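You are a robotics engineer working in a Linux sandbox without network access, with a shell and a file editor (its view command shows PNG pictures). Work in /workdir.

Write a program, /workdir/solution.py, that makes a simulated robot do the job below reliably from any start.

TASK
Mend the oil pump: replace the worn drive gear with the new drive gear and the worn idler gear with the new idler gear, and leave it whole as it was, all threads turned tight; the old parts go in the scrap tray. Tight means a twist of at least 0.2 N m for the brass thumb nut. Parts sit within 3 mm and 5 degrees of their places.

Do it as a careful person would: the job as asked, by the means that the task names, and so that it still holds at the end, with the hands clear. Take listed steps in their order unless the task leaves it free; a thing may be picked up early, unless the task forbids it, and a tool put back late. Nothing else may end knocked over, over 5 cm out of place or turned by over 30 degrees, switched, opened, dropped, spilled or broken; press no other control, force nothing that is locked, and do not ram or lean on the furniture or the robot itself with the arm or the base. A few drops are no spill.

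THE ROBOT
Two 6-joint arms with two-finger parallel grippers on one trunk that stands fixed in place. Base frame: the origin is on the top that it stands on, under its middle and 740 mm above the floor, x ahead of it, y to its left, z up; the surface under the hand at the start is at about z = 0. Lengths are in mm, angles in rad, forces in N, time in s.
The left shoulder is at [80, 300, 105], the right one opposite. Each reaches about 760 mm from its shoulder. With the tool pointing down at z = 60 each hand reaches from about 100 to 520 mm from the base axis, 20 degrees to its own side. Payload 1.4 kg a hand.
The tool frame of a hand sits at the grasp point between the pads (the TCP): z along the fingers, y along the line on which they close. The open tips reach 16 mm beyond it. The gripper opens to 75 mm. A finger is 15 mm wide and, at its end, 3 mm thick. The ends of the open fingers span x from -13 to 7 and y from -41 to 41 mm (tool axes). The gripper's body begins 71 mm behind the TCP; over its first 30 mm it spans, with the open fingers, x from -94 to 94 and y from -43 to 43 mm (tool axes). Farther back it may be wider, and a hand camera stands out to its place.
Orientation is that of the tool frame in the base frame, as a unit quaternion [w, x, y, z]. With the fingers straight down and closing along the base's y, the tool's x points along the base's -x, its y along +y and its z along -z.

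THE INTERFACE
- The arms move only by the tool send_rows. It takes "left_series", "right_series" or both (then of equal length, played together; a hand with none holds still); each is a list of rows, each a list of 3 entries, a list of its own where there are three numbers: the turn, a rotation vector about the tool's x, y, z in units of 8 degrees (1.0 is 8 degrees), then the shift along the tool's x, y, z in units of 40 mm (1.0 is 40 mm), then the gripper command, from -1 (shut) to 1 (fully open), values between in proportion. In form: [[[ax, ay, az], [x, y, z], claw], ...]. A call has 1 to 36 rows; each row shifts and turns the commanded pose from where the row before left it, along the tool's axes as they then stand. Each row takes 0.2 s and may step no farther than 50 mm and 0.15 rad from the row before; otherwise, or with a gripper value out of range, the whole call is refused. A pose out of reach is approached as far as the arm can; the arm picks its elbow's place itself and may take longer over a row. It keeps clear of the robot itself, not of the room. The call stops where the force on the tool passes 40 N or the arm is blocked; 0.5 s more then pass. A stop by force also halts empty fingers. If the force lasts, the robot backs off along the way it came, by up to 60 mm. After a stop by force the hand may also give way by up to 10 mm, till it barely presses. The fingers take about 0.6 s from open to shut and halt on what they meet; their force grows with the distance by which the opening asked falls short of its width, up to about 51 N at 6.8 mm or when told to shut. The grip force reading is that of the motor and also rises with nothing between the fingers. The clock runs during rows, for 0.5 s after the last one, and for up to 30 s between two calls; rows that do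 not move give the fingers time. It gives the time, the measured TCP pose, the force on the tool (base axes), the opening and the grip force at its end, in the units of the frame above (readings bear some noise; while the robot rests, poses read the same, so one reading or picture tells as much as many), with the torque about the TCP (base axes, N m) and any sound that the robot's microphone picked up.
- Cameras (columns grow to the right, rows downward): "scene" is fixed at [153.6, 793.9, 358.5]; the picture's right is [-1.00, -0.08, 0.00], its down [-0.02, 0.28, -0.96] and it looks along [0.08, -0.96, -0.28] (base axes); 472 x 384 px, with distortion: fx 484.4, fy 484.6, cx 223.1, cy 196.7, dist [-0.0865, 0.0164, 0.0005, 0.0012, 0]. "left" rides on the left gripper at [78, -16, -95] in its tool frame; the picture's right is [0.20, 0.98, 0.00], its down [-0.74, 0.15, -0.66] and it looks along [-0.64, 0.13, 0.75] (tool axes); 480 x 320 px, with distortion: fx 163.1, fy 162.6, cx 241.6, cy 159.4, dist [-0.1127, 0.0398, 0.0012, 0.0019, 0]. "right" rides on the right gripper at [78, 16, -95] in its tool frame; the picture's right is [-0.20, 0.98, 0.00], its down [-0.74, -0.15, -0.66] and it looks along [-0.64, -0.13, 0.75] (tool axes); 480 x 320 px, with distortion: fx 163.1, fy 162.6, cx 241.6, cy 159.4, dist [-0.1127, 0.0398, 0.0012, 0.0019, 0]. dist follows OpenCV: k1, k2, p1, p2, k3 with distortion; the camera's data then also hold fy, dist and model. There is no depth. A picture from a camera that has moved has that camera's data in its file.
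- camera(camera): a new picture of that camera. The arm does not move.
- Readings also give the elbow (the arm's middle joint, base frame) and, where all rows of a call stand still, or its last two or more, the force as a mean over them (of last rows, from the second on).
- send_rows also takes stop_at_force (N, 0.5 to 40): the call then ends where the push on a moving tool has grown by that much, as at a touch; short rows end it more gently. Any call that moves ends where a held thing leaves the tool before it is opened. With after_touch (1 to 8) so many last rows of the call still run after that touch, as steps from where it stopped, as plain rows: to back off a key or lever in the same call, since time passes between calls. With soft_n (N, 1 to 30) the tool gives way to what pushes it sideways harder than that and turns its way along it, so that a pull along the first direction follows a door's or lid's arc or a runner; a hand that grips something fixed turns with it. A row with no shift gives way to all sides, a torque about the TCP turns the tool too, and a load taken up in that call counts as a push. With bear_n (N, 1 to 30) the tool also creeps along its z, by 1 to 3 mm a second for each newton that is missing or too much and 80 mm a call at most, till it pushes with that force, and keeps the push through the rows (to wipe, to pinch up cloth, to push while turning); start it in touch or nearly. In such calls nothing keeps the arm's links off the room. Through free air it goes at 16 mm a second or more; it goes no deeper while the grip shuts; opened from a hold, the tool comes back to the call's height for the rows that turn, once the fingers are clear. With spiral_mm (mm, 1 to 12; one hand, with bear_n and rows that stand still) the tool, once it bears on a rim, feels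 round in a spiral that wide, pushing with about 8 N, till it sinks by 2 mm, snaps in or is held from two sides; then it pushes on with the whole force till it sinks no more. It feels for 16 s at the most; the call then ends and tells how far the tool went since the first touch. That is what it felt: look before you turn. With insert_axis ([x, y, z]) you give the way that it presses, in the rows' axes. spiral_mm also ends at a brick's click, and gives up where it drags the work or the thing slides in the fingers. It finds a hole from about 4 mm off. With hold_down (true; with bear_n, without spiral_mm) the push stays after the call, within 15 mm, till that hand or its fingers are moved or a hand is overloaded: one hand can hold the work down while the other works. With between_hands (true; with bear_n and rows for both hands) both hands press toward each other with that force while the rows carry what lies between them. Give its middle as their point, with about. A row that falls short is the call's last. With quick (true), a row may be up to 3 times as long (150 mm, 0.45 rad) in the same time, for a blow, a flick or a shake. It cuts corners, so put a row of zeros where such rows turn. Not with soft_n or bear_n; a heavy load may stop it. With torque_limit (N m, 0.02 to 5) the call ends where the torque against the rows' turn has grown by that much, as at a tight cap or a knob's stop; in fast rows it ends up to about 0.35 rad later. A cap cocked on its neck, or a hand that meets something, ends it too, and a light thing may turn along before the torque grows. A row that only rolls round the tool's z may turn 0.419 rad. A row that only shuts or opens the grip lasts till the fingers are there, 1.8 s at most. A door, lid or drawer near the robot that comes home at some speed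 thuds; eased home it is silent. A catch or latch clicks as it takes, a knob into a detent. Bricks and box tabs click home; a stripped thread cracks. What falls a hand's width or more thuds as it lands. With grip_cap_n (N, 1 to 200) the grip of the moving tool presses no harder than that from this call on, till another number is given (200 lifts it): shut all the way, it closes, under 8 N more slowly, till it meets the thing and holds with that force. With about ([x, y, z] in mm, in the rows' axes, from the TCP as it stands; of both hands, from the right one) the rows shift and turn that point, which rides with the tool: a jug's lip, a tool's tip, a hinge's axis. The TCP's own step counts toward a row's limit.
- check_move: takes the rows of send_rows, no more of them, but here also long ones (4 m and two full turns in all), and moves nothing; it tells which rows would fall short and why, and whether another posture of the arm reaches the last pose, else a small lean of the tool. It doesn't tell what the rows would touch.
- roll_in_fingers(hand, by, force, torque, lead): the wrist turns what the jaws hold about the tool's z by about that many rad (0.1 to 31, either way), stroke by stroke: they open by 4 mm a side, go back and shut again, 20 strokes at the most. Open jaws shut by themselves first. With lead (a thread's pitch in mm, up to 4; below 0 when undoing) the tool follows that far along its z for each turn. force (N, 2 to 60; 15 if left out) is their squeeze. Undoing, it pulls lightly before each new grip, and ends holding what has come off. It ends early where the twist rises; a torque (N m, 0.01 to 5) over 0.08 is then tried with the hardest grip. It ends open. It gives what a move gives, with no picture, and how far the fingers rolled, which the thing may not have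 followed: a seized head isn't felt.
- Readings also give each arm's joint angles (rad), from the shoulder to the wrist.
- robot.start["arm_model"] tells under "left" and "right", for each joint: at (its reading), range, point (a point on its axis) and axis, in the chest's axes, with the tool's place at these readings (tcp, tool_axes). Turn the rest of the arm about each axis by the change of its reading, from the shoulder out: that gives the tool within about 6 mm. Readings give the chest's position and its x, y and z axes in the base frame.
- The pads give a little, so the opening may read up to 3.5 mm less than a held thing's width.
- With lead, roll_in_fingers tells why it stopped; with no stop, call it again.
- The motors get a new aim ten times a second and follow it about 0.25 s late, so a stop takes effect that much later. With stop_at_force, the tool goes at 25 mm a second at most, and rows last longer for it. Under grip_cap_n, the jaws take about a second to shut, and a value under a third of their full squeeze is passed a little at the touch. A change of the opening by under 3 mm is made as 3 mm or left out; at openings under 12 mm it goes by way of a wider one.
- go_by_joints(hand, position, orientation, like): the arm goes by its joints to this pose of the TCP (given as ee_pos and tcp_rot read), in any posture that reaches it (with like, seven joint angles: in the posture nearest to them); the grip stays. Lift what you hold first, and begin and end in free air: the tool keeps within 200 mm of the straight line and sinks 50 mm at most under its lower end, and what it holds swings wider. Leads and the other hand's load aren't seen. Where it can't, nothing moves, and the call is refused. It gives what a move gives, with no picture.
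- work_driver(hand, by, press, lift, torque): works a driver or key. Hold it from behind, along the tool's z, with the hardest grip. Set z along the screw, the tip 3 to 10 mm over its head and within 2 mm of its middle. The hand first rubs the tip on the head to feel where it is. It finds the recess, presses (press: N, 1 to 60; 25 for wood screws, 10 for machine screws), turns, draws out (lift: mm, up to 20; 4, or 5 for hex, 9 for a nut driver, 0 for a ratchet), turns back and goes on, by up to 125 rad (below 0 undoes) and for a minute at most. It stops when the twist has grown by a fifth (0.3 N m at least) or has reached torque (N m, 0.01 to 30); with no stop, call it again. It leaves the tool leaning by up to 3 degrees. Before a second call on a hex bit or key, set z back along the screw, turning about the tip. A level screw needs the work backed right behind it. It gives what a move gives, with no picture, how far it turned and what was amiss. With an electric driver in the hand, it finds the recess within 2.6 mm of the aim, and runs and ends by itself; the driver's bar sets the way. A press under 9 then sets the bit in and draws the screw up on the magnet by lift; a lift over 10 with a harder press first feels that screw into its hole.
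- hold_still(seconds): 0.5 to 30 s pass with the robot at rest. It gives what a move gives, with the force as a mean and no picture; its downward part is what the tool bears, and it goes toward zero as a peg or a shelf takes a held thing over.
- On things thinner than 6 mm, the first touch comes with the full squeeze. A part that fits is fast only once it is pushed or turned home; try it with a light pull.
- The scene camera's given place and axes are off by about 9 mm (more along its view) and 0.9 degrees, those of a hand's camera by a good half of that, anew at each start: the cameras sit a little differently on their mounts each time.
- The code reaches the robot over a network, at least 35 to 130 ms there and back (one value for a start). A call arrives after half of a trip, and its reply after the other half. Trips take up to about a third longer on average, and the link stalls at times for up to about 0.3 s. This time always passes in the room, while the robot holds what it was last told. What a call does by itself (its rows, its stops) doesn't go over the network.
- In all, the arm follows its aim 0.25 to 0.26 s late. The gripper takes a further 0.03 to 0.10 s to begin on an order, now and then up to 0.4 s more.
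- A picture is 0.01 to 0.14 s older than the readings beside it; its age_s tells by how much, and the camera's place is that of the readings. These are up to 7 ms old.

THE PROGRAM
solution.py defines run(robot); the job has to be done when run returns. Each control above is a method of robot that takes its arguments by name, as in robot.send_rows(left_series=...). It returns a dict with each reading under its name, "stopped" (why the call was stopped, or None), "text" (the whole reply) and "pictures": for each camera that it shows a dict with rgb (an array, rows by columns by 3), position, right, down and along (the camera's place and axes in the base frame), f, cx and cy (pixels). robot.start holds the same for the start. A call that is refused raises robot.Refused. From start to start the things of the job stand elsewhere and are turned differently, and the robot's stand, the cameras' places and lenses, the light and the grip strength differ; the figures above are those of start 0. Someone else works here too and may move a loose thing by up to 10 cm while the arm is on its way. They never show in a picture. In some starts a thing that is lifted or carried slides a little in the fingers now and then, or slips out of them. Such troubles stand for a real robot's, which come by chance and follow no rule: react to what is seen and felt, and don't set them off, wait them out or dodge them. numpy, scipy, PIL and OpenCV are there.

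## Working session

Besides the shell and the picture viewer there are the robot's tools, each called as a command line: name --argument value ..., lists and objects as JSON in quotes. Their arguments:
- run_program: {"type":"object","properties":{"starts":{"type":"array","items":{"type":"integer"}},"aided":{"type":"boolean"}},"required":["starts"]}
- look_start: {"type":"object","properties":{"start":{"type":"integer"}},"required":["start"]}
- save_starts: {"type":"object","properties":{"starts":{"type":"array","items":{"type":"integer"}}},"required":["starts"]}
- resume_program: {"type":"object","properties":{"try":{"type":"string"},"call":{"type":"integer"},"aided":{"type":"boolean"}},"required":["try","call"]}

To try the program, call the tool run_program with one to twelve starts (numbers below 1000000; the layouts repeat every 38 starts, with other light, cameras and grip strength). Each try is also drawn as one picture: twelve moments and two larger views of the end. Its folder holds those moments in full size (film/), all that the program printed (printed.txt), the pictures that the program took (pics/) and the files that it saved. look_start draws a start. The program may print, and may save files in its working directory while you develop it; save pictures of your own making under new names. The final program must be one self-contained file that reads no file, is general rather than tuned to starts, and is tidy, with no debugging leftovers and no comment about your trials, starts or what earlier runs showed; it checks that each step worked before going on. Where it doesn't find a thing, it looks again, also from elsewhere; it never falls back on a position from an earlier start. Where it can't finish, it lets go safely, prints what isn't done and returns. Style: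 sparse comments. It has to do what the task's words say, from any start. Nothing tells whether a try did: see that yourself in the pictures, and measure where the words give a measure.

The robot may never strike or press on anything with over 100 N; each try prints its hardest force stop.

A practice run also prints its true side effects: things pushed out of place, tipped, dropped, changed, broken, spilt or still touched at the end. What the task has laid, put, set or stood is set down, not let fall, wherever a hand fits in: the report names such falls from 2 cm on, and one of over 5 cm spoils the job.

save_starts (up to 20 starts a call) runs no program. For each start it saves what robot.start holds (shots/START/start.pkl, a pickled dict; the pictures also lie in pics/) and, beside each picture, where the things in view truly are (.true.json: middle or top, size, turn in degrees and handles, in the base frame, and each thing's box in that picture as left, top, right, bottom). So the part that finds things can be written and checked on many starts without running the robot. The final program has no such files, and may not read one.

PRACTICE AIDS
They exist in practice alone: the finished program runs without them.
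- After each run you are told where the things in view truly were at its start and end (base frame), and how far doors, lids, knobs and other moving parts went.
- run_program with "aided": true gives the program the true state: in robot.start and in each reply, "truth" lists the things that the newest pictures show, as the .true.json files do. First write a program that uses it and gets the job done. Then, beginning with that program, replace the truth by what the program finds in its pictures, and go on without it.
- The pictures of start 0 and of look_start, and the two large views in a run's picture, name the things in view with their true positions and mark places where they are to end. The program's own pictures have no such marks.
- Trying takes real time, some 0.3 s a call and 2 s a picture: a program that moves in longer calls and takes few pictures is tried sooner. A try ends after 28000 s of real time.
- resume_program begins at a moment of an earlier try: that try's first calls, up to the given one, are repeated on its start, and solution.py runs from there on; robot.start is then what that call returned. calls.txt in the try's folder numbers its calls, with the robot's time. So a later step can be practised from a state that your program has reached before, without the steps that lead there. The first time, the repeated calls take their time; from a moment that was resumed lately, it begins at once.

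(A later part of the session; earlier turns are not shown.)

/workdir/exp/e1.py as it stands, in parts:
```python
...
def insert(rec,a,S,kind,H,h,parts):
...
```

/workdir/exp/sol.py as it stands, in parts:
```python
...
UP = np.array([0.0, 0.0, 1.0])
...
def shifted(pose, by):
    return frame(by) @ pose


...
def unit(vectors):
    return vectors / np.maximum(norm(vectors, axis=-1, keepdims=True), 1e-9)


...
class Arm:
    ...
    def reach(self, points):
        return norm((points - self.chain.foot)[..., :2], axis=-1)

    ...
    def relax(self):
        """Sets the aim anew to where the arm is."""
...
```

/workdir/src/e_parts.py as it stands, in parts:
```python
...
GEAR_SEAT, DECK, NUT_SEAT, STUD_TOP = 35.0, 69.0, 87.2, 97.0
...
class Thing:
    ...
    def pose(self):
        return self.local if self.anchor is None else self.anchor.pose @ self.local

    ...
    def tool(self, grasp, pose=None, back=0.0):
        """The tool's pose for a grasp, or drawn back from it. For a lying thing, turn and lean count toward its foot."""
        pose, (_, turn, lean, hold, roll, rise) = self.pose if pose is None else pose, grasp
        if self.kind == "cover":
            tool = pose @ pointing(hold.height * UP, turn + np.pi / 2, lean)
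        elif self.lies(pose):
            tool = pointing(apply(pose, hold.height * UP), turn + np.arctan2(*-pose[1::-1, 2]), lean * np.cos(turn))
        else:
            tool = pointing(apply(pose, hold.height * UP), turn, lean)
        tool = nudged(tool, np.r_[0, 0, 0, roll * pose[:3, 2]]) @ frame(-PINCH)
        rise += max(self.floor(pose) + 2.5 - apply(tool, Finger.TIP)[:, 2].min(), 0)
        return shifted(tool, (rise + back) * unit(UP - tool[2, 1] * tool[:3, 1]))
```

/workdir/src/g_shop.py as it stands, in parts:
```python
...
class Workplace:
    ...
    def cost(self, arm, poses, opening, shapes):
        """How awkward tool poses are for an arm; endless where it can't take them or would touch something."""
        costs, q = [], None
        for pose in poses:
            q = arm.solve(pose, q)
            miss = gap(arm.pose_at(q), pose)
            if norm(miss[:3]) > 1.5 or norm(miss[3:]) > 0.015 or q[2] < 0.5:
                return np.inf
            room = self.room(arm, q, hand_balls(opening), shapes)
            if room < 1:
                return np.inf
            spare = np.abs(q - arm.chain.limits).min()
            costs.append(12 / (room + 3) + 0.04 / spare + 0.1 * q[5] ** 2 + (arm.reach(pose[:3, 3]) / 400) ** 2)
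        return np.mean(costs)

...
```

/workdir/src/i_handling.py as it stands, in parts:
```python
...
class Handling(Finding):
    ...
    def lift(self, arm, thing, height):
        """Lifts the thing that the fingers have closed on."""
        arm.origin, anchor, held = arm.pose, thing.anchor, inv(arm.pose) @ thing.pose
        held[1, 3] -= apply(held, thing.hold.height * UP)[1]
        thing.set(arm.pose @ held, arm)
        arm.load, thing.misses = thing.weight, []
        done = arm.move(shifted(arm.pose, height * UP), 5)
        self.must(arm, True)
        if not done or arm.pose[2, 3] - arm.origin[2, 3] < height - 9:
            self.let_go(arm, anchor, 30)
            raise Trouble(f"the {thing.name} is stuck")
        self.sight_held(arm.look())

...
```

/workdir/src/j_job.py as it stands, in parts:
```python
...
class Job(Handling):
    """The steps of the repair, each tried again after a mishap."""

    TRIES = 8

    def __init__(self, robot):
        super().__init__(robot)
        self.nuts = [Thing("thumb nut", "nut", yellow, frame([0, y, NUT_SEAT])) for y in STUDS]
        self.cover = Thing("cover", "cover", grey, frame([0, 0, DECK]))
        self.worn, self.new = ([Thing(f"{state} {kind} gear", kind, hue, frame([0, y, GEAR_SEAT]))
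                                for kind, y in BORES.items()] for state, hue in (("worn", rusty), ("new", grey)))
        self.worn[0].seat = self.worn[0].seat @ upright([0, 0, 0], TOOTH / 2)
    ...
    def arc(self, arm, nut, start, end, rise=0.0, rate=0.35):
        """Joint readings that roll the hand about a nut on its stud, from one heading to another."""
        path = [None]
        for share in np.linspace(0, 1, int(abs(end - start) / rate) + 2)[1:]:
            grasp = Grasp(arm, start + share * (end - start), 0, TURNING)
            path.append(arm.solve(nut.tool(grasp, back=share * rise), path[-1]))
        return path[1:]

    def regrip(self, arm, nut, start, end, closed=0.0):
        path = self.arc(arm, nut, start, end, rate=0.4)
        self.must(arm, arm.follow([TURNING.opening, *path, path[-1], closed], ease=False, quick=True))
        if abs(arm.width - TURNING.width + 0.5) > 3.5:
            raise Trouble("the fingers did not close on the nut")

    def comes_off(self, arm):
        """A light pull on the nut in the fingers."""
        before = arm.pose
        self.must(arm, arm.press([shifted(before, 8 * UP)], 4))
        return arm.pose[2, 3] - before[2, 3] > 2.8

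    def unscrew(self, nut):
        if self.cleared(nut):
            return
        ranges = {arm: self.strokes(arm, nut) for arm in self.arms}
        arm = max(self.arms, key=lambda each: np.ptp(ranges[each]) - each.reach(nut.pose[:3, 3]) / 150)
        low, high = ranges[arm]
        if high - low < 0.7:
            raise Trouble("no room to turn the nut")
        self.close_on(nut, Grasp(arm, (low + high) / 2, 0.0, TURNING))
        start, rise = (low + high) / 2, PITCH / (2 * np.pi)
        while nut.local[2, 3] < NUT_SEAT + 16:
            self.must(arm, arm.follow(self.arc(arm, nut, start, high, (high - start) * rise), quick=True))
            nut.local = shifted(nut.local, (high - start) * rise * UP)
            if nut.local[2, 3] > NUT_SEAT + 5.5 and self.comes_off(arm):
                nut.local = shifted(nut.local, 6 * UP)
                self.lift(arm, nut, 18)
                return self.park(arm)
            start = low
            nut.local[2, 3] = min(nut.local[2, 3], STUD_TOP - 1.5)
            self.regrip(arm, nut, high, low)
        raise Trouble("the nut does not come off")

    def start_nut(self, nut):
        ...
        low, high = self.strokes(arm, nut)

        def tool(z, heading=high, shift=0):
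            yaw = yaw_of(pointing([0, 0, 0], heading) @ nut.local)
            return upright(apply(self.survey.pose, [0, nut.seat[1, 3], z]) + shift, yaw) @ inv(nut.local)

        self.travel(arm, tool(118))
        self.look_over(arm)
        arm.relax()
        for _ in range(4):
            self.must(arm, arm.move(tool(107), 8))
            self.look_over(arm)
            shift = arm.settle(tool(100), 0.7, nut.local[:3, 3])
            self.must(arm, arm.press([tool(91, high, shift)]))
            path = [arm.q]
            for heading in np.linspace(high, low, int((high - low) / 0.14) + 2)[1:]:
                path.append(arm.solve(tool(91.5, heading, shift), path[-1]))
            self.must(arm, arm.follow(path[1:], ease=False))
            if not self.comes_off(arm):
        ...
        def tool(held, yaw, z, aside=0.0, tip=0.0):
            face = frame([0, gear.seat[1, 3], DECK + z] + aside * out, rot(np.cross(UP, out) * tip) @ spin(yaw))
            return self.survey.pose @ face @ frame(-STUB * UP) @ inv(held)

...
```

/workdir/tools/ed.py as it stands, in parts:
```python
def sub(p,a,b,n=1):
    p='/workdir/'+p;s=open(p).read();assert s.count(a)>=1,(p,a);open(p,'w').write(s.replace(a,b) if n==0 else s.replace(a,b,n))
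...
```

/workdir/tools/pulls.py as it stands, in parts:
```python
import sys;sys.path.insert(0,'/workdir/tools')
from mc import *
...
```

View /workdir/view/a.png

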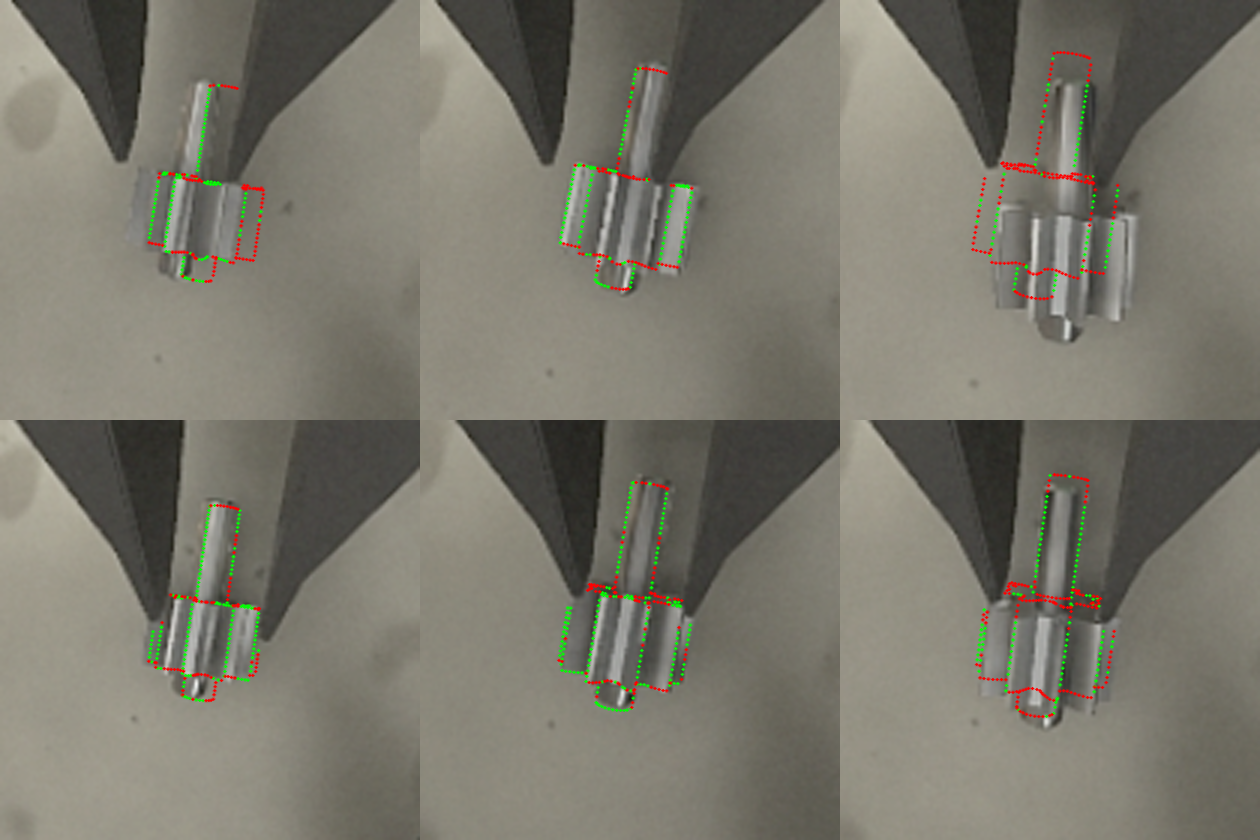

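```bash
cd /workdir && python3 - <<'E'
import sys;sys.path.insert(0,'/workdir/tools')
from ed import *
sub('src/e_parts.py','''        return shifted(tool, (rise + back) * unit(UP - tool[2, 1] * tool[:3, 1]))''','''        up = unit(UP - tool[2, 1] * tool[:3, 1])
        return shifted(tool, rise * up + back * unit(up - tool[:3, 2]))''')
sub('src/j_job.py','''        path = self.arc(arm, nut, start, end, rate=0.4)
''','''        arm.relax()
        path = self.arc(arm, nut, start, end, rate=0.4)
''')
sub('src/j_job.py','''        while nut.local[2, 3] < NUT_SEAT + 16:
''','''        for _ in range(int(14 / rise / (high - low))):
''')
sub('src/j_job.py','shifted(before, 8 * UP)','shifted(before, 9 * UP)')
sub('src/j_job.py','TRIES = 8','TRIES = 12')
sub('src/i_handling.py','if not done or arm.pose[2, 3] - arm.origin[2, 3] < height - 9:','if not done or anchor is self.survey and arm.pose[2, 3] - arm.origin[2, 3] < height - 9:')
sub('src/g_shop.py','''            spare = np.abs(q - arm.chain.limits).min()
            costs.append(12 / (room + 3) + 0.04 / spare + 0.1 * q[5] ** 2 + (arm.reach(pose[:3, 3]) / 400) ** 2)''','''            spare, reach = np.abs(q - arm.chain.limits).min(), arm.reach(pose[:3, 3]) / 400
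            costs.append(12 / (room + 3) + 0.04 / spare + 0.1 * q[5] ** 2 + max(reach ** 2, reach ** 5))''')
E
python3 tools/build.py y; for r in 045_start81 045_start88 045_start84; do python3 tools/lg.py $r "PRINT" 14 | cut -c1-200; echo; done; python3 tools/lg.py 045_start85 "STEP find" 24 | cut -c1-200
```

```text
[183 405] PRINT Trying to take the cover off: the cover slipped out
[191 418] search_pump #44 cover [0.3 0.3 69.2 -0.1 -0.2 0.1] 0.57 T[320.0, -150.0] z69.0 y-90.0 t0
[191 418] FOUND [('cover', array([322., -153., 79.]), 0, 'Survey', 'T[320.0, -150.0] z69.0 y-90.0 t0')]
[191 418] choose cover ('right', 0.0, 0.0, 54.0, 0, 0) 0.6s
[200 429] closed cover 53.6 [-0.9 0.1 0.3]
[202 431] held #48 0.66 [-2.2 -0.1 18.6] d [-0.3 -0.1 -0.2 -0. -0.1 0.2] at [323.3 -153.6 104.4 -0.1 -0.2 -0.9] w 53.6 T[321.0, -149.0] z105.0 y-90.0 t0
[202 431] put right (array([192. , -208. , 0. , 0. , 0. , -132.4]), 0)
[204 438] held #49 0.56 0.57 0.31 0.38 [-2.5 -0.2 18.8] d [-0.3 -0.1 0.1 0.1 -0.4 -0. ] at [191.9 -208.8 35.8 -0.2 0.4 -132.5] w 53.6 T[191.0, -207.0] z36.0 y138.0 t0
[206 442] let go [193.2 -206.9 -0.7 -0.4 0.1 -132.2] [2. -2.7 11.1]
[210 447] sight #50 cover 0.59 [193.1 -207. -1. -0.3 0.1 -132. ] d [0.1 0.1 -0.5] T[193.0, -206.0] z0.0 y139.0 t0
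[210 447] STEP scrap the worn drive gear
[210 447] choose worn drive gear ('right', 1.18, 0.0, 11.0, 0, 0) 0.5s
[219 461] closed worn drive gear 11.2 [0.2 -0.2 -0.6]
[221 464] held #54 0.55 [-2. -0.1 52.2] d [-1.2 -0.2 0.1 0. -1. -0.3] at [323.8 -136. 74.8 -0.3 -0.9 17.5] w 11.2 T[322.0, -133.0] z75.0 y-90.0 t0

[204 491] PRINT Trying to take the cover off: the cover slipped out
[212 504] search_pump #50 cover [0. 0.2 69.1 -0.3 0. -0.2] 0.61 T[170.0, -100.0] z69.0 y-90.0 t0
[212 504] FOUND [('cover', array([173., -97., 79.]), 0, 'Survey', 'T[170.0, -100.0] z69.0 y-90.0 t0')]
[212 504] choose cover ('right', 0.0, 0.0, 54.0, 0, 0) 0.4s
[221 514] closed cover 53.6 [-0. 0.3 -0.3]
[223 517] held #54 0.68 [-0.5 -0.1 18.3] d [0.5 -0.1 0.1 -0.2 -0.3 0.1] at [174.3 -95.6 103.7 -0.2 -0.7 0.9] w 53.6 T[171.0, -98.0] z104.0 y-90.0 t0
[223 517] put right (array([376. , -368. , 0. , 0. , -0. , -127.8]), 0)
[225 525] held #55 0.65 [-0.6 -0.2 18.4] d [-0.1 -0. 0.1 -0. -0.1 -0. ] at [378.2 -370.2 36.3 -0.4 0.2 -128. ] w 53.6 T[370.0, -376.0] z38.0 y141.0 t1
[227 528] let go [378.1 -368.6 -1.6 -0.9 0.2 -127.8] [1.3 -0.5 7.1]
[231 533] sight #56 cover 0.63 [377.4 -370.5 -2.5 -0.6 0.4 -128.2] d [-0.3 -1.3 -1.1] T[370.0, -376.0] z0.0 y141.0 t0
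[231 533] STEP scrap the worn drive gear
[231 533] choose worn drive gear ('right', 1.18, 0.0, 11.0, 0, 0) 0.5s
[240 548] closed worn drive gear 11.2 [-0.3 0.3 1.1]
[242 551] held #60 0.56 [-1. -0.1 54.2] d [0.2 -0.2 0.4 -0. -0.9 -0.6] at [174.1 -79.9 75.3 -0.4 -1.2 19.8] w 11.2 T[171.0, -82.0] z76.0 y-89.0 t0

[105 251] PRINT Trying to unscrew a thumb nut: the right arm was stopped: stopped in row 13 (right hand): the held thing left the tool; the commanded pose is now the measured one
[118 267] closed thumb nut 26.4 [-0.5 -0.3 -2.4]
[120 271] pull True 118.6 [-1.3 -1.6 -1.6]
[122 273] held #32 0.91 0.91 0.49 [1.7 -0.1 17.3] d [0.8 0. 0.5 -0. 0.1 0. ] at [272.1 -42.2 119.6 -0.1 0. -0.2] w 26.4 T[269.0, -40.0] z119.0 y-65.0 t1
[122 273] put right (array([156. , -100. , 0. , 0. , 0. , -58.5]), 0)
[124 277] held #33 0.81 0.80 0.46 [1.7 -0.1 17.3] d [0. 0. 0.1 -0. 0. -0. ] at [154.6 -100.6 36.7 -0.1 -0.1 -58.5] w 26.4 T[153.0, -100.0] z36.0 y-124.0 t1
[126 281] let go [156.1 -99.1 -0.2 -0.2 -0.3 -58.7] [-1. 0.9 12.3]
[130 285] sight #34 thumb nut 0.95 0.95 0.58 [156.7 -99.3 0.1 -0.1 -0.4 -58.8] d [0.9 -0.5 -0.4] T[154.0, -99.0] z0.0 y-124.0 t0
[130 285] STEP unscrew a thumb nut
[139 297] closed thumb nut 26.8 [0.8 -0.1 1.3]
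[166 382] pull True 121.6 [-1.3 -0.8 -2.6]
[168 384] held #38 0.80 0.81 0.45 [-2.5 0.1 20.4] d [-0.5 0.1 0.2 -0. 0.4 0. ] at [270.7 -164.3 118.1 -0.3 0.2 -0.2] w 26.8 T[268.0, -164.0] z117.0 y45.0 t1
[168 384] put right (array([156. , -16. , 0. , -0. , 0. , -70.3]), 0)
[170 389] held #39 0.88 0.88 0.54 [-2.7 0. 20.7] d [-0.2 -0.1 0.3 -0. 0.3 -0. ] at [155.3 -16. 34.8 0.1 0.3 -70.1] w 26.8 T[154.0, -16.0] z31.0 y-25.0 t1

[0 0] STEP find the pump, the tray and the new gears
[55 115] judge #21 new drive gear [380. 24. 0.] 1 0.4s spare -0.09 [-0.02 0.34 0.37] [371. 20. 27.] tilt 2 [-0.41 -0.29 0.11 -0.16]
[55 115] judge #21 new idler gear [380. 24. 0.] 1 0.4s spare 0.07 [-0.05 0.45 0.46] [371. 20. 27.] tilt 2 [-0.41 -0.29 0.11 -0.16]
[55 115] judge #21 new drive gear [380. 24. 0.] 12 8.8s spare -0.38 [0.03 0.27 0.2 ] [371. 21. 24.] tilt 11 [-0.47 -0.3 0.28 -0.2 ]
[55 115] judge #21 new idler gear [380. 24. 0.] 12 8.8s spare -0.05 [0.22 0.35 0.26] [371. 21. 24.] tilt 11 [-0.47 -0.3 0.28 -0.2 ]
[65 147] judge #24 new drive gear [240. 116. 0.] 1 0.7s spare 0.32 [0.58 0.41 0.6 ] [249. 118. 21.] tilt 1 [0.79 -0.2 0.05 -0.04]
[65 147] judge #24 new idler gear [240. 116. 0.] 1 0.7s spare 0.15 [0.52 0.34 0.52] [249. 118. 21.] tilt 1 [0.79 -0.2 0.05 -0.04]
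[75 174] judge #27 new idler gear [-4. 256. 0.] 1 0.4s spare -0.22 [0.07 0.08 0.09] [6. 268. 18.] tilt 4 [-0.15 -0.05 -0.13 -0.04]
[75 174] judge #27 new idler gear [-4. 256. 0.] 12 9.6s spare -0.26 [0.12 0.22 0.19] [16. 253. 23.] tilt 75 [-0.38 -0.45 -0.2 -0.25]
[86 220] judge #30 new idler gear [44. -476. 0.] 1 0.4s spare -0.16 [0.01 0.05 0.09] [42. -465. 23.] tilt 2 [-0.32 -0.41 -0.1 -0.18]
[86 220] judge #30 new idler gear [44. -476. 0.] 12 8.6s spare -0.24 [0.36 0.33 0.18] [52. -461. 14.] tilt 86 [0.1 -0.69 -0.24 -0.44]
[96 252] judge #33 new idler gear [308. 144. 0.] 1 0.5s spare -0.30 [0.16 0.03 0.04] [316. 131. 18.] tilt 4 [-0.64 -0.37 -0.21 -0.29]
[96 252] judge #33 new idler gear [308. 144. 0.] 12 9.2s spare -0.39 [0.29 0.08 0.23] [305. 156. 26.] tilt 121 [-0.38 -0.68 -0.36 -0.48]
[108 297] judge #36 new idler gear [-60. -304. 0.] 1 0.4s spare -0.19 [0.05 0.07 -0.03] [-78. -296. 19.] tilt 2 [-0.41 -0.28 -0.26 -0.29]
[108 297] judge #36 new idler gear [-60. -304. 0.] 12 9.3s spare -0.27 [0.22 0.2 0.27] [-76. -292. 17.] tilt 91 [-0.49 -0.53 -0.31 -0.33]
[117 325] judge #39 new idler gear [52. -568. 0.] 1 0.4s spare -0.12 [0.14 0.01 0.11] [53. -538. 18.] tilt 2 [-0.6 -0.49 -0.19 -0.23]
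[117 325] judge #39 new idler gear [52. -568. 0.] 12 9.1s spare -0.20 [0.1 0.35 0.24] [43. -544. 17.] tilt 96 [-0.08 -0.53 -0.06 -0.28]
[117 325] sort False [array([0.79, -0.2 , 0.05, -0.04]), array([-0.41, -0.29, 0.11, -0.16])]
[117 325] STEP unscrew a thumb nut
[131 357] closed thumb nut 26.8 [0.2 -0.3 -0.4]
[161 444] pull True 123.5 [-1.3 -1.9 -2.8]
[163 446] held #43 0.84 0.84 0.49 [-5.3 0. 21.5] d [0.2 0.1 0.3 0. -0.2 0. ] at [304.3 -37.1 118.1 0.2 -0.2 0.4] w 26.4 T[319.0, -39.0] z116.0 y24.0 t1
[163 446] put right (array([188. , -96. , 0. , -0. , 0. , -65.1]), 0)
[165 450] held #44 0.58 0.67 0.66 0.51 [-5.3 0.1 21.6] d [0. 0. 0.1 0. -0.1 -0. ] at [188.7 -95.8 36.7 -0.2 -0.4 -65.5] w 26.4 T[205.0, -96.0] z35.0 y-41.0 t1
```

run_program --starts '[116,79,80,82,83,87,89,90,91,92]' --aided true

```text
start 116: the program ran to its end; ended at 1250 s after 663 calls; force stops 0; side effects: none; picture: runs/046_start116/film.png
truly, at the start (base frame, mm): new drive gear middle [85.0, 141.0, 34.0], turned 33.0 degrees; new idler gear middle [96.0, -9.0, 25.0], turned 140.0 degrees; pump cover middle [170.0, -150.0, 79.0], turned -90.0 degrees; brass thumb nut middle [170.0, -88.0, 95.0], turned -90.0 degrees; worn drive gear middle [170.0, -134.0, 69.0], turned -90.0 degrees; scrap tray top [272.0, -419.0, 4.0], turned -53.0 degrees; scrap tray middle [272.0, -419.0, 15.0], turned -53.0 degrees; leaflet middle [408.0, -43.0, 133.0], turned -84.0 degrees
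truly, at the end (base frame, mm): new drive gear middle [170.0, -134.0, 69.0], turned 90.0 degrees; pump cover middle [170.0, -150.0, 79.0], turned -90.0 degrees; brass thumb nut middle [170.0, -88.0, 95.0], turned 83.0 degrees; brass thumb nut middle [170.0, -212.0, 95.0], turned -5.0 degrees; worn drive gear middle [242.0, -408.0, 38.0], turned 177.0 degrees; worn idler gear middle [305.0, -431.0, 29.0], turned -51.0 degrees; scrap tray top [272.0, -419.0, 4.0], turned -53.0 degrees; scrap tray middle [272.0, -419.0, 15.0], turned -53.0 degrees; exhaust valve box middle [-90.0, -550.0, 14.0], turned -96.0 degrees
Trying to screw a thumb nut tight: the nut does not take the thread
Trying to screw a thumb nut tight: the thumb nut slipped out
The pump is mended.
sim 1250.4 calls 663 pics 113 cpu 43

start 79: the program ran to its end; ended at 1394 s after 687 calls; force stops 0; side effects: none; picture: runs/046_start79/film.png
truly, at the start (base frame, mm): new drive gear middle [296.0, 327.0, 34.0], turned 125.0 degrees; new idler gear middle [44.0, 84.0, 25.0], turned 158.0 degrees; pump cover middle [220.0, -50.0, 79.0], turned -90.0 degrees; brass thumb nut middle [220.0, 12.0, 95.0], turned -90.0 degrees; brass thumb nut middle [220.0, -112.0, 95.0], turned -90.0 degrees; worn drive gear middle [220.0, -34.0, 69.0], turned -90.0 degrees; scrap tray top [356.0, -298.0, 4.0], turned -72.0 degrees; scrap tray middle [356.0, -298.0, 15.0], turned -72.0 degrees; leaflet middle [513.0, 37.0, 133.0], turned -90.0 degrees
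truly, at the end (base frame, mm): new drive gear middle [220.0, -34.0, 69.0], turned 91.0 degrees; pump cover middle [220.0, -50.0, 79.0], turned -90.0 degrees; brass thumb nut middle [220.0, 12.0, 95.0], turned 32.0 degrees; brass thumb nut middle [220.0, -112.0, 95.0], turned -14.0 degrees; worn drive gear middle [332.0, -277.0, 38.0], turned 160.0 degrees; worn idler gear middle [385.0, -320.0, 22.0], turned -47.0 degrees; scrap tray top [356.0, -298.0, 4.0], turned -72.0 degrees; scrap tray middle [356.0, -298.0, 15.0], turned -72.0 degrees; exhaust valve box middle [-40.0, -450.0, 14.0], turned -96.0 degrees
Trying to scrap the worn idler gear: the worn idler gear slipped out
Trying to scrap the worn idler gear: cannot bring the fingers round the worn idler gear
Trying to screw a thumb nut tight: the nut does not take the thread
The pump is mended.
sim 1393.5 calls 687 pics 138 cpu 75

start 80: the program ran to its end; ended at 1313 s after 701 calls; force stops 0; side effects: none; picture: runs/046_start80/film.png
truly, at the start (base frame, mm): new drive gear middle [445.0, -9.0, 34.0], turned -60.0 degrees; new idler gear middle [435.0, 191.0, 25.0], turned -113.0 degrees; pump cover middle [320.0, -150.0, 79.0], turned -90.0 degrees; brass thumb nut middle [320.0, -88.0, 95.0], turned -90.0 degrees; brass thumb nut middle [320.0, -212.0, 95.0], turned -90.0 degrees; worn drive gear middle [320.0, -134.0, 69.0], turned -90.0 degrees; scrap tray top [236.0, -354.0, 4.0], turned -88.0 degrees; scrap tray middle [236.0, -354.0, 15.0], turned -88.0 degrees; leaflet middle [616.0, -80.0, 133.0], turned -84.0 degrees; exhaust valve box middle [60.0, -550.0, 14.0], turned -96.0 degrees
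truly, at the end (base frame, mm): new drive gear middle [320.0, -134.0, 69.0], turned -94.0 degrees; new idler gear middle [320.0, -166.0, 60.0], turned 147.0 degrees; pump cover middle [321.0, -150.0, 79.0], turned -90.0 degrees; brass thumb nut middle [320.0, -88.0, 95.0], turned 0.0 degrees; brass thumb nut middle [320.0, -212.0, 95.0], turned -156.0 degrees; worn drive gear middle [220.0, -386.0, 38.0], turned -138.0 degrees; worn idler gear middle [253.0, -325.0, 29.0], turned 13.0 degrees; scrap tray top [236.0, -354.0, 4.0], turned -88.0 degrees; scrap tray middle [236.0, -354.0, 15.0], turned -88.0 degrees; exhaust valve box middle [60.0, -550.0, 14.0], turned -96.0 degrees
Trying to unscrew a thumb nut: the thumb nut slipped out
Trying to put the cover on: the cover slipped out
Trying to put the cover on: the cover does not go on
The pump is mended.
sim 1312.7 calls 701 pics 142 cpu 66

start 82: the program ran to its end; ended at 1123 s after 578 calls; force stops 0; side effects: none; picture: runs/046_start82/film.png
truly, at the start (base frame, mm): new drive gear middle [214.0, 126.0, 34.0], turned -66.0 degrees; new idler gear middle [303.0, 17.0, 25.0], turned 162.0 degrees; pump cover middle [320.0, -150.0, 79.0], turned -90.0 degrees; brass thumb nut middle [320.0, -88.0, 95.0], turned -90.0 degrees; brass thumb nut middle [320.0, -212.0, 95.0], turned -90.0 degrees; worn drive gear middle [320.0, -134.0, 69.0], turned -90.0 degrees; scrap tray top [286.0, -469.0, 4.0], turned -113.0 degrees; leaflet middle [587.0, -204.0, 133.0], turned -111.0 degrees; scrap tray middle [286.0, -469.0, 15.0], turned -113.0 degrees; exhaust valve box middle [60.0, -550.0, 14.0], turned -96.0 degrees
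truly, at the end (base frame, mm): new drive gear middle [320.0, -134.0, 69.0], turned -54.0 degrees; new idler gear middle [320.0, -166.0, 60.0], turned 35.0 degrees; pump cover middle [320.0, -149.0, 79.0], turned -90.0 degrees; brass thumb nut middle [320.0, -88.0, 95.0], turned 104.0 degrees; brass thumb nut middle [320.0, -212.0, 95.0], turned -7.0 degrees; worn drive gear middle [281.0, -439.0, 38.0], turned 123.0 degrees; worn idler gear middle [290.0, -512.0, 22.0], turned 93.0 degrees; scrap tray top [286.0, -469.0, 4.0], turned -113.0 degrees; scrap tray middle [286.0, -469.0, 15.0], turned -113.0 degrees; exhaust valve box middle [60.0, -550.0, 14.0], turned -96.0 degrees
Trying to scrap the worn idler gear: the worn idler gear slipped out
Trying to put the cover on: the cover is not where it was
The pump is mended.
sim 1123.4 calls 578 pics 119 cpu 73

start 83: the program ran to its end; ended at 1020 s after 521 calls; force stops 0; side effects: none; picture: runs/046_start83/film.png
truly, at the start (base frame, mm): new drive gear middle [324.0, 87.0, 34.0], turned 92.0 degrees; new idler gear middle [97.0, 18.0, 25.0], turned 107.0 degrees; pump cover middle [170.0, -100.0, 79.0], turned -90.0 degrees; brass thumb nut middle [170.0, -38.0, 95.0], turned -90.0 degrees; brass thumb nut middle [170.0, -162.0, 95.0], turned -90.0 degrees; worn drive gear middle [170.0, -84.0, 69.0], turned -90.0 degrees; scrap tray top [255.0, -353.0, 4.0], turned -115.0 degrees; scrap tray middle [255.0, -353.0, 15.0], turned -115.0 degrees; leaflet middle [518.0, 8.0, 133.0], turned -98.0 degrees
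truly, at the end (base frame, mm): new drive gear middle [170.0, -84.0, 69.0], turned 59.0 degrees; pump cover middle [170.0, -100.0, 79.0], turned -90.0 degrees; brass thumb nut middle [170.0, -38.0, 95.0], turned 25.0 degrees; brass thumb nut middle [170.0, -162.0, 95.0], turned 25.0 degrees; worn drive gear middle [229.0, -374.0, 38.0], turned -143.0 degrees; worn idler gear middle [285.0, -335.0, 29.0], turned -61.0 degrees; scrap tray top [255.0, -353.0, 4.0], turned -115.0 degrees; scrap tray middle [255.0, -353.0, 15.0], turned -115.0 degrees; exhaust valve box middle [-90.0, -500.0, 14.0], turned -96.0 degrees
Trying to screw a thumb nut tight: the thumb nut slipped out
The pump is mended.
sim 1019.3 calls 521 pics 108 cpu 37

start 87: the program ran to its end; ended at 1174 s after 611 calls; force stops 0; side effects: none; picture: runs/046_start87/film.png
truly, at the start (base frame, mm): new drive gear middle [411.0, 233.0, 34.0], turned -154.0 degrees; new idler gear middle [420.0, 66.0, 25.0], turned -89.0 degrees; pump cover middle [320.0, -150.0, 79.0], turned -90.0 degrees; brass thumb nut middle [320.0, -88.0, 95.0], turned -90.0 degrees; brass thumb nut middle [320.0, -212.0, 95.0], turned -90.0 degrees; worn drive gear middle [320.0, -134.0, 69.0], turned -90.0 degrees; scrap tray top [263.0, -376.0, 4.0], turned -97.0 degrees; scrap tray middle [263.0, -376.0, 15.0], turned -97.0 degrees; leaflet middle [624.0, -23.0, 133.0], turned -72.0 degrees; exhaust valve box middle [60.0, -550.0, 14.0], turned -96.0 degrees
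truly, at the end (base frame, mm): new drive gear middle [320.0, -134.0, 69.0], turned 125.0 degrees; pump cover middle [320.0, -150.0, 79.0], turned -90.0 degrees; brass thumb nut middle [320.0, -88.0, 95.0], turned -11.0 degrees; brass thumb nut middle [320.0, -212.0, 95.0], turned -16.0 degrees; worn drive gear middle [248.0, -347.0, 38.0], turned 141.0 degrees; worn idler gear middle [279.0, -408.0, 29.0], turned -76.0 degrees; scrap tray top [263.0, -376.0, 4.0], turned -97.0 degrees; scrap tray middle [263.0, -376.0, 15.0], turned -97.0 degrees; exhaust valve box middle [60.0, -550.0, 14.0], turned -96.0 degrees
Trying to fit the new idler gear: the new idler gear slipped out
The pump is mended.
sim 1173.8 calls 611 pics 136 cpu 116

start 89: the program ran to its end; ended at 1631 s after 829 calls; force stops 0; side effects: none; picture: runs/046_start89/film.png
truly, at the start (base frame, mm): new drive gear middle [383.0, 80.0, 34.0], turned 116.0 degrees; new idler gear middle [230.0, 274.0, 25.0], turned -100.0 degrees; pump cover middle [270.0, -100.0, 79.0], turned -90.0 degrees; brass thumb nut middle [270.0, -38.0, 95.0], turned -90.0 degrees; worn drive gear middle [270.0, -84.0, 69.0], turned -90.0 degrees; scrap tray top [245.0, -361.0, 4.0], turned -73.0 degrees; scrap tray middle [245.0, -361.0, 15.0], turned -73.0 degrees; leaflet middle [557.0, -110.0, 133.0], turned -100.0 degrees
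truly, at the end (base frame, mm): pump cover middle [271.0, -100.0, 79.0], turned -90.0 degrees; brass thumb nut middle [270.0, -38.0, 95.0], turned -9.0 degrees; brass thumb nut middle [270.0, -162.0, 95.0], turned 6.0 degrees; worn drive gear middle [223.0, -340.0, 38.0], turned -125.0 degrees; worn idler gear middle [272.0, -386.0, 29.0], turned -49.0 degrees; scrap tray top [245.0, -361.0, 4.0], turned -73.0 degrees; scrap tray middle [245.0, -361.0, 15.0], turned -73.0 degrees; exhaust valve box middle [10.0, -500.0, 14.0], turned -96.0 degrees
Trying to unscrew a thumb nut: the thumb nut slipped out
Trying to screw a thumb nut tight: cannot bring the fingers round the thumb nut
Trying to screw a thumb nut tight: cannot bring the fingers round the thumb nut
Trying to screw a thumb nut tight: the thumb nut slipped out
Trying to screw a thumb nut tight: the thumb nut is not where it was
Trying to screw a thumb nut tight: the thumb nut slipped out
The pump is mended.
sim 1631.0 calls 829 pics 174 cpu 126

start 90: the program ran to its end; ended at 935 s after 496 calls; force stops 0; side effects: none; picture: runs/046_start90/film.png
truly, at the start (base frame, mm): new idler gear middle [325.0, 70.0, 25.0], turned 60.0 degrees; pump cover middle [220.0, 0.0, 79.0], turned -90.0 degrees; brass thumb nut middle [220.0, 62.0, 95.0], turned -90.0 degrees; brass thumb nut middle [220.0, -62.0, 95.0], turned -90.0 degrees; worn drive gear middle [220.0, 16.0, 69.0], turned -90.0 degrees; scrap tray top [240.0, -258.0, 4.0], turned -78.0 degrees; scrap tray middle [240.0, -258.0, 15.0], turned -78.0 degrees; leaflet middle [543.0, 87.0, 133.0], turned -86.0 degrees
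truly, at the end (base frame, mm): new drive gear middle [220.0, 16.0, 69.0], turned -13.0 degrees; pump cover middle [220.0, -1.0, 79.0], turned -90.0 degrees; brass thumb nut middle [220.0, 62.0, 95.0], turned 25.0 degrees; brass thumb nut middle [220.0, -62.0, 95.0], turned 49.0 degrees; worn drive gear middle [221.0, -231.0, 38.0], turned -89.0 degrees; worn idler gear middle [267.0, -285.0, 29.0], turned 156.0 degrees; scrap tray top [240.0, -258.0, 4.0], turned -78.0 degrees; scrap tray middle [240.0, -258.0, 15.0], turned -78.0 degrees; exhaust valve box middle [-40.0, -400.0, 14.0], turned -96.0 degrees
The pump is mended.
sim 935.1 calls 496 pics 97 cpu 32

start 91: the program ran to its end; ended at 942 s after 481 calls; force stops 0; side effects: none; picture: runs/046_start91/film.png
truly, at the start (base frame, mm): new drive gear middle [265.0, 327.0, 34.0], turned -155.0 degrees; new idler gear middle [98.0, 101.0, 25.0], turned -66.0 degrees; pump cover middle [220.0, -50.0, 79.0], turned -90.0 degrees; brass thumb nut middle [220.0, 12.0, 95.0], turned -90.0 degrees; brass thumb nut middle [220.0, -112.0, 95.0], turned -90.0 degrees; worn drive gear middle [220.0, -34.0, 69.0], turned -90.0 degrees; scrap tray top [299.0, -317.0, 4.0], turned -71.0 degrees; scrap tray middle [299.0, -317.0, 15.0], turned -71.0 degrees; leaflet middle [513.0, 24.0, 133.0], turned -96.0 degrees
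truly, at the end (base frame, mm): new drive gear middle [220.0, -34.0, 69.0], turned 54.0 degrees; pump cover middle [220.0, -51.0, 79.0], turned -90.0 degrees; brass thumb nut middle [220.0, 12.0, 95.0], turned -44.0 degrees; brass thumb nut middle [220.0, -112.0, 95.0], turned 29.0 degrees; worn drive gear middle [273.0, -295.0, 38.0], turned 160.0 degrees; worn idler gear middle [327.0, -340.0, 29.0], turned -168.0 degrees; scrap tray top [299.0, -317.0, 4.0], turned -71.0 degrees; scrap tray middle [299.0, -317.0, 15.0], turned -71.0 degrees; exhaust valve box middle [-40.0, -450.0, 14.0], turned -96.0 degrees
The pump is mended.
sim 941.7 calls 481 pics 96 cpu 35

start 92: the program ran to its end; ended at 923 s after 474 calls; force stops 0; side effects: none; picture: runs/046_start92/film.png
truly, at the start (base frame, mm): new drive gear middle [231.0, -183.0, 34.0], turned 75.0 degrees; pump cover middle [320.0, -150.0, 79.0], turned -90.0 degrees; brass thumb nut middle [320.0, -212.0, 95.0], turned -90.0 degrees; worn drive gear middle [320.0, -134.0, 69.0], turned -90.0 degrees; scrap tray top [275.0, -388.0, 4.0], turned -115.0 degrees; leaflet middle [576.0, -206.0, 133.0], turned -98.0 degrees; scrap tray middle [275.0, -388.0, 15.0], turned -115.0 degrees; exhaust valve box middle [60.0, -550.0, 14.0], turned -96.0 degrees
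truly, at the end (base frame, mm): new drive gear middle [320.0, -134.0, 69.0], turned 91.0 degrees; new idler gear middle [320.0, -166.0, 60.0], turned 143.0 degrees; pump cover middle [320.0, -149.0, 79.0], turned -90.0 degrees; brass thumb nut middle [320.0, -88.0, 95.0], turned -45.0 degrees; brass thumb nut middle [320.0, -212.0, 95.0], turned -10.0 degrees; worn drive gear middle [249.0, -409.0, 38.0], turned -142.0 degrees; worn idler gear middle [304.0, -369.0, 29.0], turned -65.0 degrees; scrap tray top [275.0, -388.0, 4.0], turned -115.0 degrees; scrap tray middle [275.0, -388.0, 15.0], turned -115.0 degrees; exhaust valve box middle [60.0, -550.0, 14.0], turned -96.0 degrees
The pump is mended.
sim 923.4 calls 474 pics 96 cpu 35
```

```bash
cd /workdir; for r in 046_start116 046_start79; do awk '/STEP screw a thumb/{buf=""} {buf=buf"\n"$0} /does not take/{print buf; exit}' runs/$r/log.txt | grep -v "pump #\|strokes" | sed 's/np.float64//g; s/  */ /g' | cut -c1-190; done
```

```text
[374 677] STEP screw a thumb nut tight
[374 677] choose thumb nut ('right', (5.11), 0.0, 27.0, 0, 0) 1.1s
[378 688] sight #80 thumb nut 0.95 0.95 0.63 [ 287.8 -242.2 -7.2 -0.1 -0.1 139.8] d [-1. 2.5 -1.4] T[281.0, -259.0] z0.0 y174.0 t0
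[381 690] sight #81 thumb nut 0.94 0.94 0.58 [ 287.5 -240.4 -5.4 -0.1 -0.1 139.7] d [-0.3 1.8 1.8] T[281.0, -259.0] z0.0 y174.0 t0
[383 692] sight #82 thumb nut 0.93 0.93 0.50 [ 287.3 -239.4 -4. -0.1 -0. 139.6] d [-0.2 0.9 1.4] T[281.0, -259.0] z0.0 y174.0 t0
[384 694] closed thumb nut 26.2 [ 1.1 0.2 -1.1]
[386 696] held #83 0.79 0.84 0.90 0.45 [ 3.9 0.7 25.8] d [ 3.8 0.7 7.4 -0.2 4.3 0.1] at [ 285.6 -235.8 23.4 1.4 -4.1 139.5] w 26.2 T[280.0, -259.0] z23.0 y171.0 t1
[389 708] held #84 0.83 0.84 0.49 [ 3.4 1.1 26.2] d [-0.5 0.4 0.4 0.1 0.2 -0.1] at [168.3 -76.2 117. 0.1 0.5 8.1] w 26.2 T[165.0, -86.0] z112.0 y40.0 t5
[392 710] held #85 0.80 0.85 0.53 [ 3.3 1.2 26.4] d [-0.1 0.1 0.3 0. 0.2 -0. ] at [168.6 -75.4 107.1 -0.1 0.2 8.7] w 26.2 T[166.0, -85.0] z103.0 y41.0 t5
[402 726] press [ 1.5 0.9 15.7 -1.2 -2.5 5.6] [-3.8 -0.6 22.7]
[404 734] press [ -8.3 -0.4 23.4 0.9 -2.7 161.1] [-1.6 -1.7 -2.2]
[404 734] pull True 137.1 [-1.6 -1.7 -2.2]
[407 743] held #86 0.86 0.91 0.49 [ 2.9 1.2 26.7] d [-0.4 -0. 0.2 -0. 0.3 0. ] at [168.8 -75.6 106.2 -0.3 0.3 8.1] w 26.2 T[166.0, -85.0] z102.0 y39.0 t4
[417 758] press [ 0.3 0.7 15.4 -1. -2. 5.7] [-4.8 -0.5 21.8]
[419 765] press [ -8.1 -1.2 22.2 0.7 -2.5 161. ] [-0.4 -1.9 -2. ]
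[419 765] pull True 136.2 [-0.4 -1.9 -2. ]
[422 774] held #87 0.87 0.91 0.52 [ 2.8 1.1 26.9] d [-0.2 -0.1 0.2 -0.1 0.3 0.1] at [169.9 -75.2 105.7 -0.3 0.2 8.2] w 26.2 T[167.0, -85.0] z102.0 y39.0 t4
[432 789] press [ 0.7 0.7 15.3 -1.2 -2.5 5.4] [-2.4 -0.2 21.8]
[434 796] press [ -8. -1.1 21.6 0.7 -2.4 160.6] [-0.9 -0.5 -2.3]
[434 796] pull True 135.7 [-0.9 -0.5 -2.3]
[437 805] held #88 0.87 0.90 0.50 [ 2.6 1. 27.1] d [-0.2 -0.1 0.3 -0.1 0.3 0.1] at [170.3 -76.4 106.7 -0.4 0.1 8. ] w 26.2 T[168.0, -87.0] z103.0 y39.0 t4
[447 820] press [ 0.3 0.5 15.1 -0.8 -1.4 5.3] [-2.4 -0.4 18.1]
[449 827] press [ -6.9 -0.4 21.7 0.5 -2.1 160.5] [-1.5 -0.5 -2.2]
[449 827] pull True 136.2 [-1.5 -0.5 -2.2]
[450 828] PRINT Trying to screw a thumb nut tight: the nut does not take the thread

[524 1044] STEP screw a thumb nut tight
[524 1044] choose thumb nut ('right', (0.39), 0.0, 27.0, 0, 0) 0.5s
[528 1058] sight #111 thumb nut 0.84 0.85 0.57 [ 347.4 -152.5 -0.5 -0.1 -0.2 -151. ] d [11.7 2.5 5.1] T[351.0, -143.0] z-8.0 y-113.0 t47
[531 1060] sight #112 thumb nut 0.80 0.80 0.53 [ 345.6 -150.7 -1.2 -0.2 -0.2 -150.9] d [-1.8 1.8 -0.6] T[351.0, -143.0] z-8.0 y-113.0 t47
[535 1065] sight #113 thumb nut 0.81 0.82 0.52 [ 345.2 -150.8 -1. -0.2 -0.2 -150.8] d [-0.5 -0. 0.2] T[351.0, -143.0] z-8.0 y-113.0 t47
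[536 1067] closed thumb nut 27.6 [1. 0.2 1.1]
[538 1070] held #114 0.83 0.67 0.83 0.55 [-3.7 -0.1 21. ] d [-3.7 -0.1 0.3 0. -7.1 0. ] at [ 348.1 -151.2 32.1 -6.4 -2.7 -151. ] w 27.6 T[351.0, -143.0] z26.0 y-113.0 t46
[540 1078] held #115 0.79 0.79 0.50 [-3.1 -0.3 20.9] d [ 0.5 -0.1 -0. -0. -0.2 -0. ] at [ 217.4 -119.2 117.8 0.5 0.2 -20.9] w 27.6 T[216.0, -113.0] z110.0 y14.0 t39
[543 1080] held #116 0.77 0.69 0.74 0.48 [-3.1 -0.2 20.8] d [-0. 0. -0.1 0. -0.1 0. ] at [ 219.6 -115.7 107.2 0.1 -0.2 -21. ] w 27.6 T[218.0, -110.0] z100.0 y14.0 t39
[549 1089] press [ 0.8 1.2 11.6 -0.3 -0.7 -19.6] [-4. 0. 11.2]
[551 1097] press [ -5.5 -2.9 20.2 0.4 -1. 135.2] [-0.4 -0.5 -1.8]
[551 1097] pull True 128.4 [-0.4 -0.5 -1.8]
[554 1105] held #117 0.76 0.64 0.70 0.44 [-3.5 -0.2 20.5] d [-0.4 0. -0.3 -0. -0. -0. ] at [ 220. -116. 106.7 0.2 -0.5 -22.1] w 26.5 T[219.0, -111.0] z101.0 y11.0 t38
[562 1116] press [ -0.1 0.8 12.4 -0.9 -1.3 -19.2] [-1.4 2. 7.2]
[564 1124] press [ -5.4 4.3 14. 1.5 -1.4 134.9] [ 0.7 0. -2.5]
[564 1124] pull True 122.0 [ 0.7 0. -2.5]
[567 1133] held #118 0.74 0.61 0.66 0.44 [-3.9 -0.5 20.2] d [-0.4 -0.2 -0.3 -0. -0. -0.1] at [ 219.2 -115.5 107.2 0.1 -0.5 -21.7] w 26.5 T[218.0, -111.0] z102.0 y11.0 t38
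[577 1147] press [ 0.1 0.3 11.9 -0.2 0. -19.9] [-3.2 1.5 14.4]
[579 1155] press [ -5.9 4.4 12.8 1.3 -1.1 135.4] [ 0.2 0.8 -2.2]
[579 1155] pull True 120.6 [ 0.2 0.8 -2.2]
[582 1164] held #119 0.75 0.62 0.67 0.42 [-4.1 -0.7 20. ] d [-0.2 -0.2 -0.3 -0. -0. -0. ] at [ 219.4 -117. 107.4 0.1 -0.3 -21.7] w 26.5 T[218.0, -112.0] z101.0 y11.0 t38
[584 1167] press [ 0.6 0.8 11.9 -0.1 -0.4 -19.9] [-1.6 1.7 13.1]
[586 1175] press [ -5.7 3.7 15.2 1.2 -1.2 135.2] [ 0.5 0.8 -2.4]
[586 1175] pull True 122.8 [ 0.5 0.8 -2.4]
[587 1176] PRINT Trying to screw a thumb nut tight: the nut does not take the thread
```

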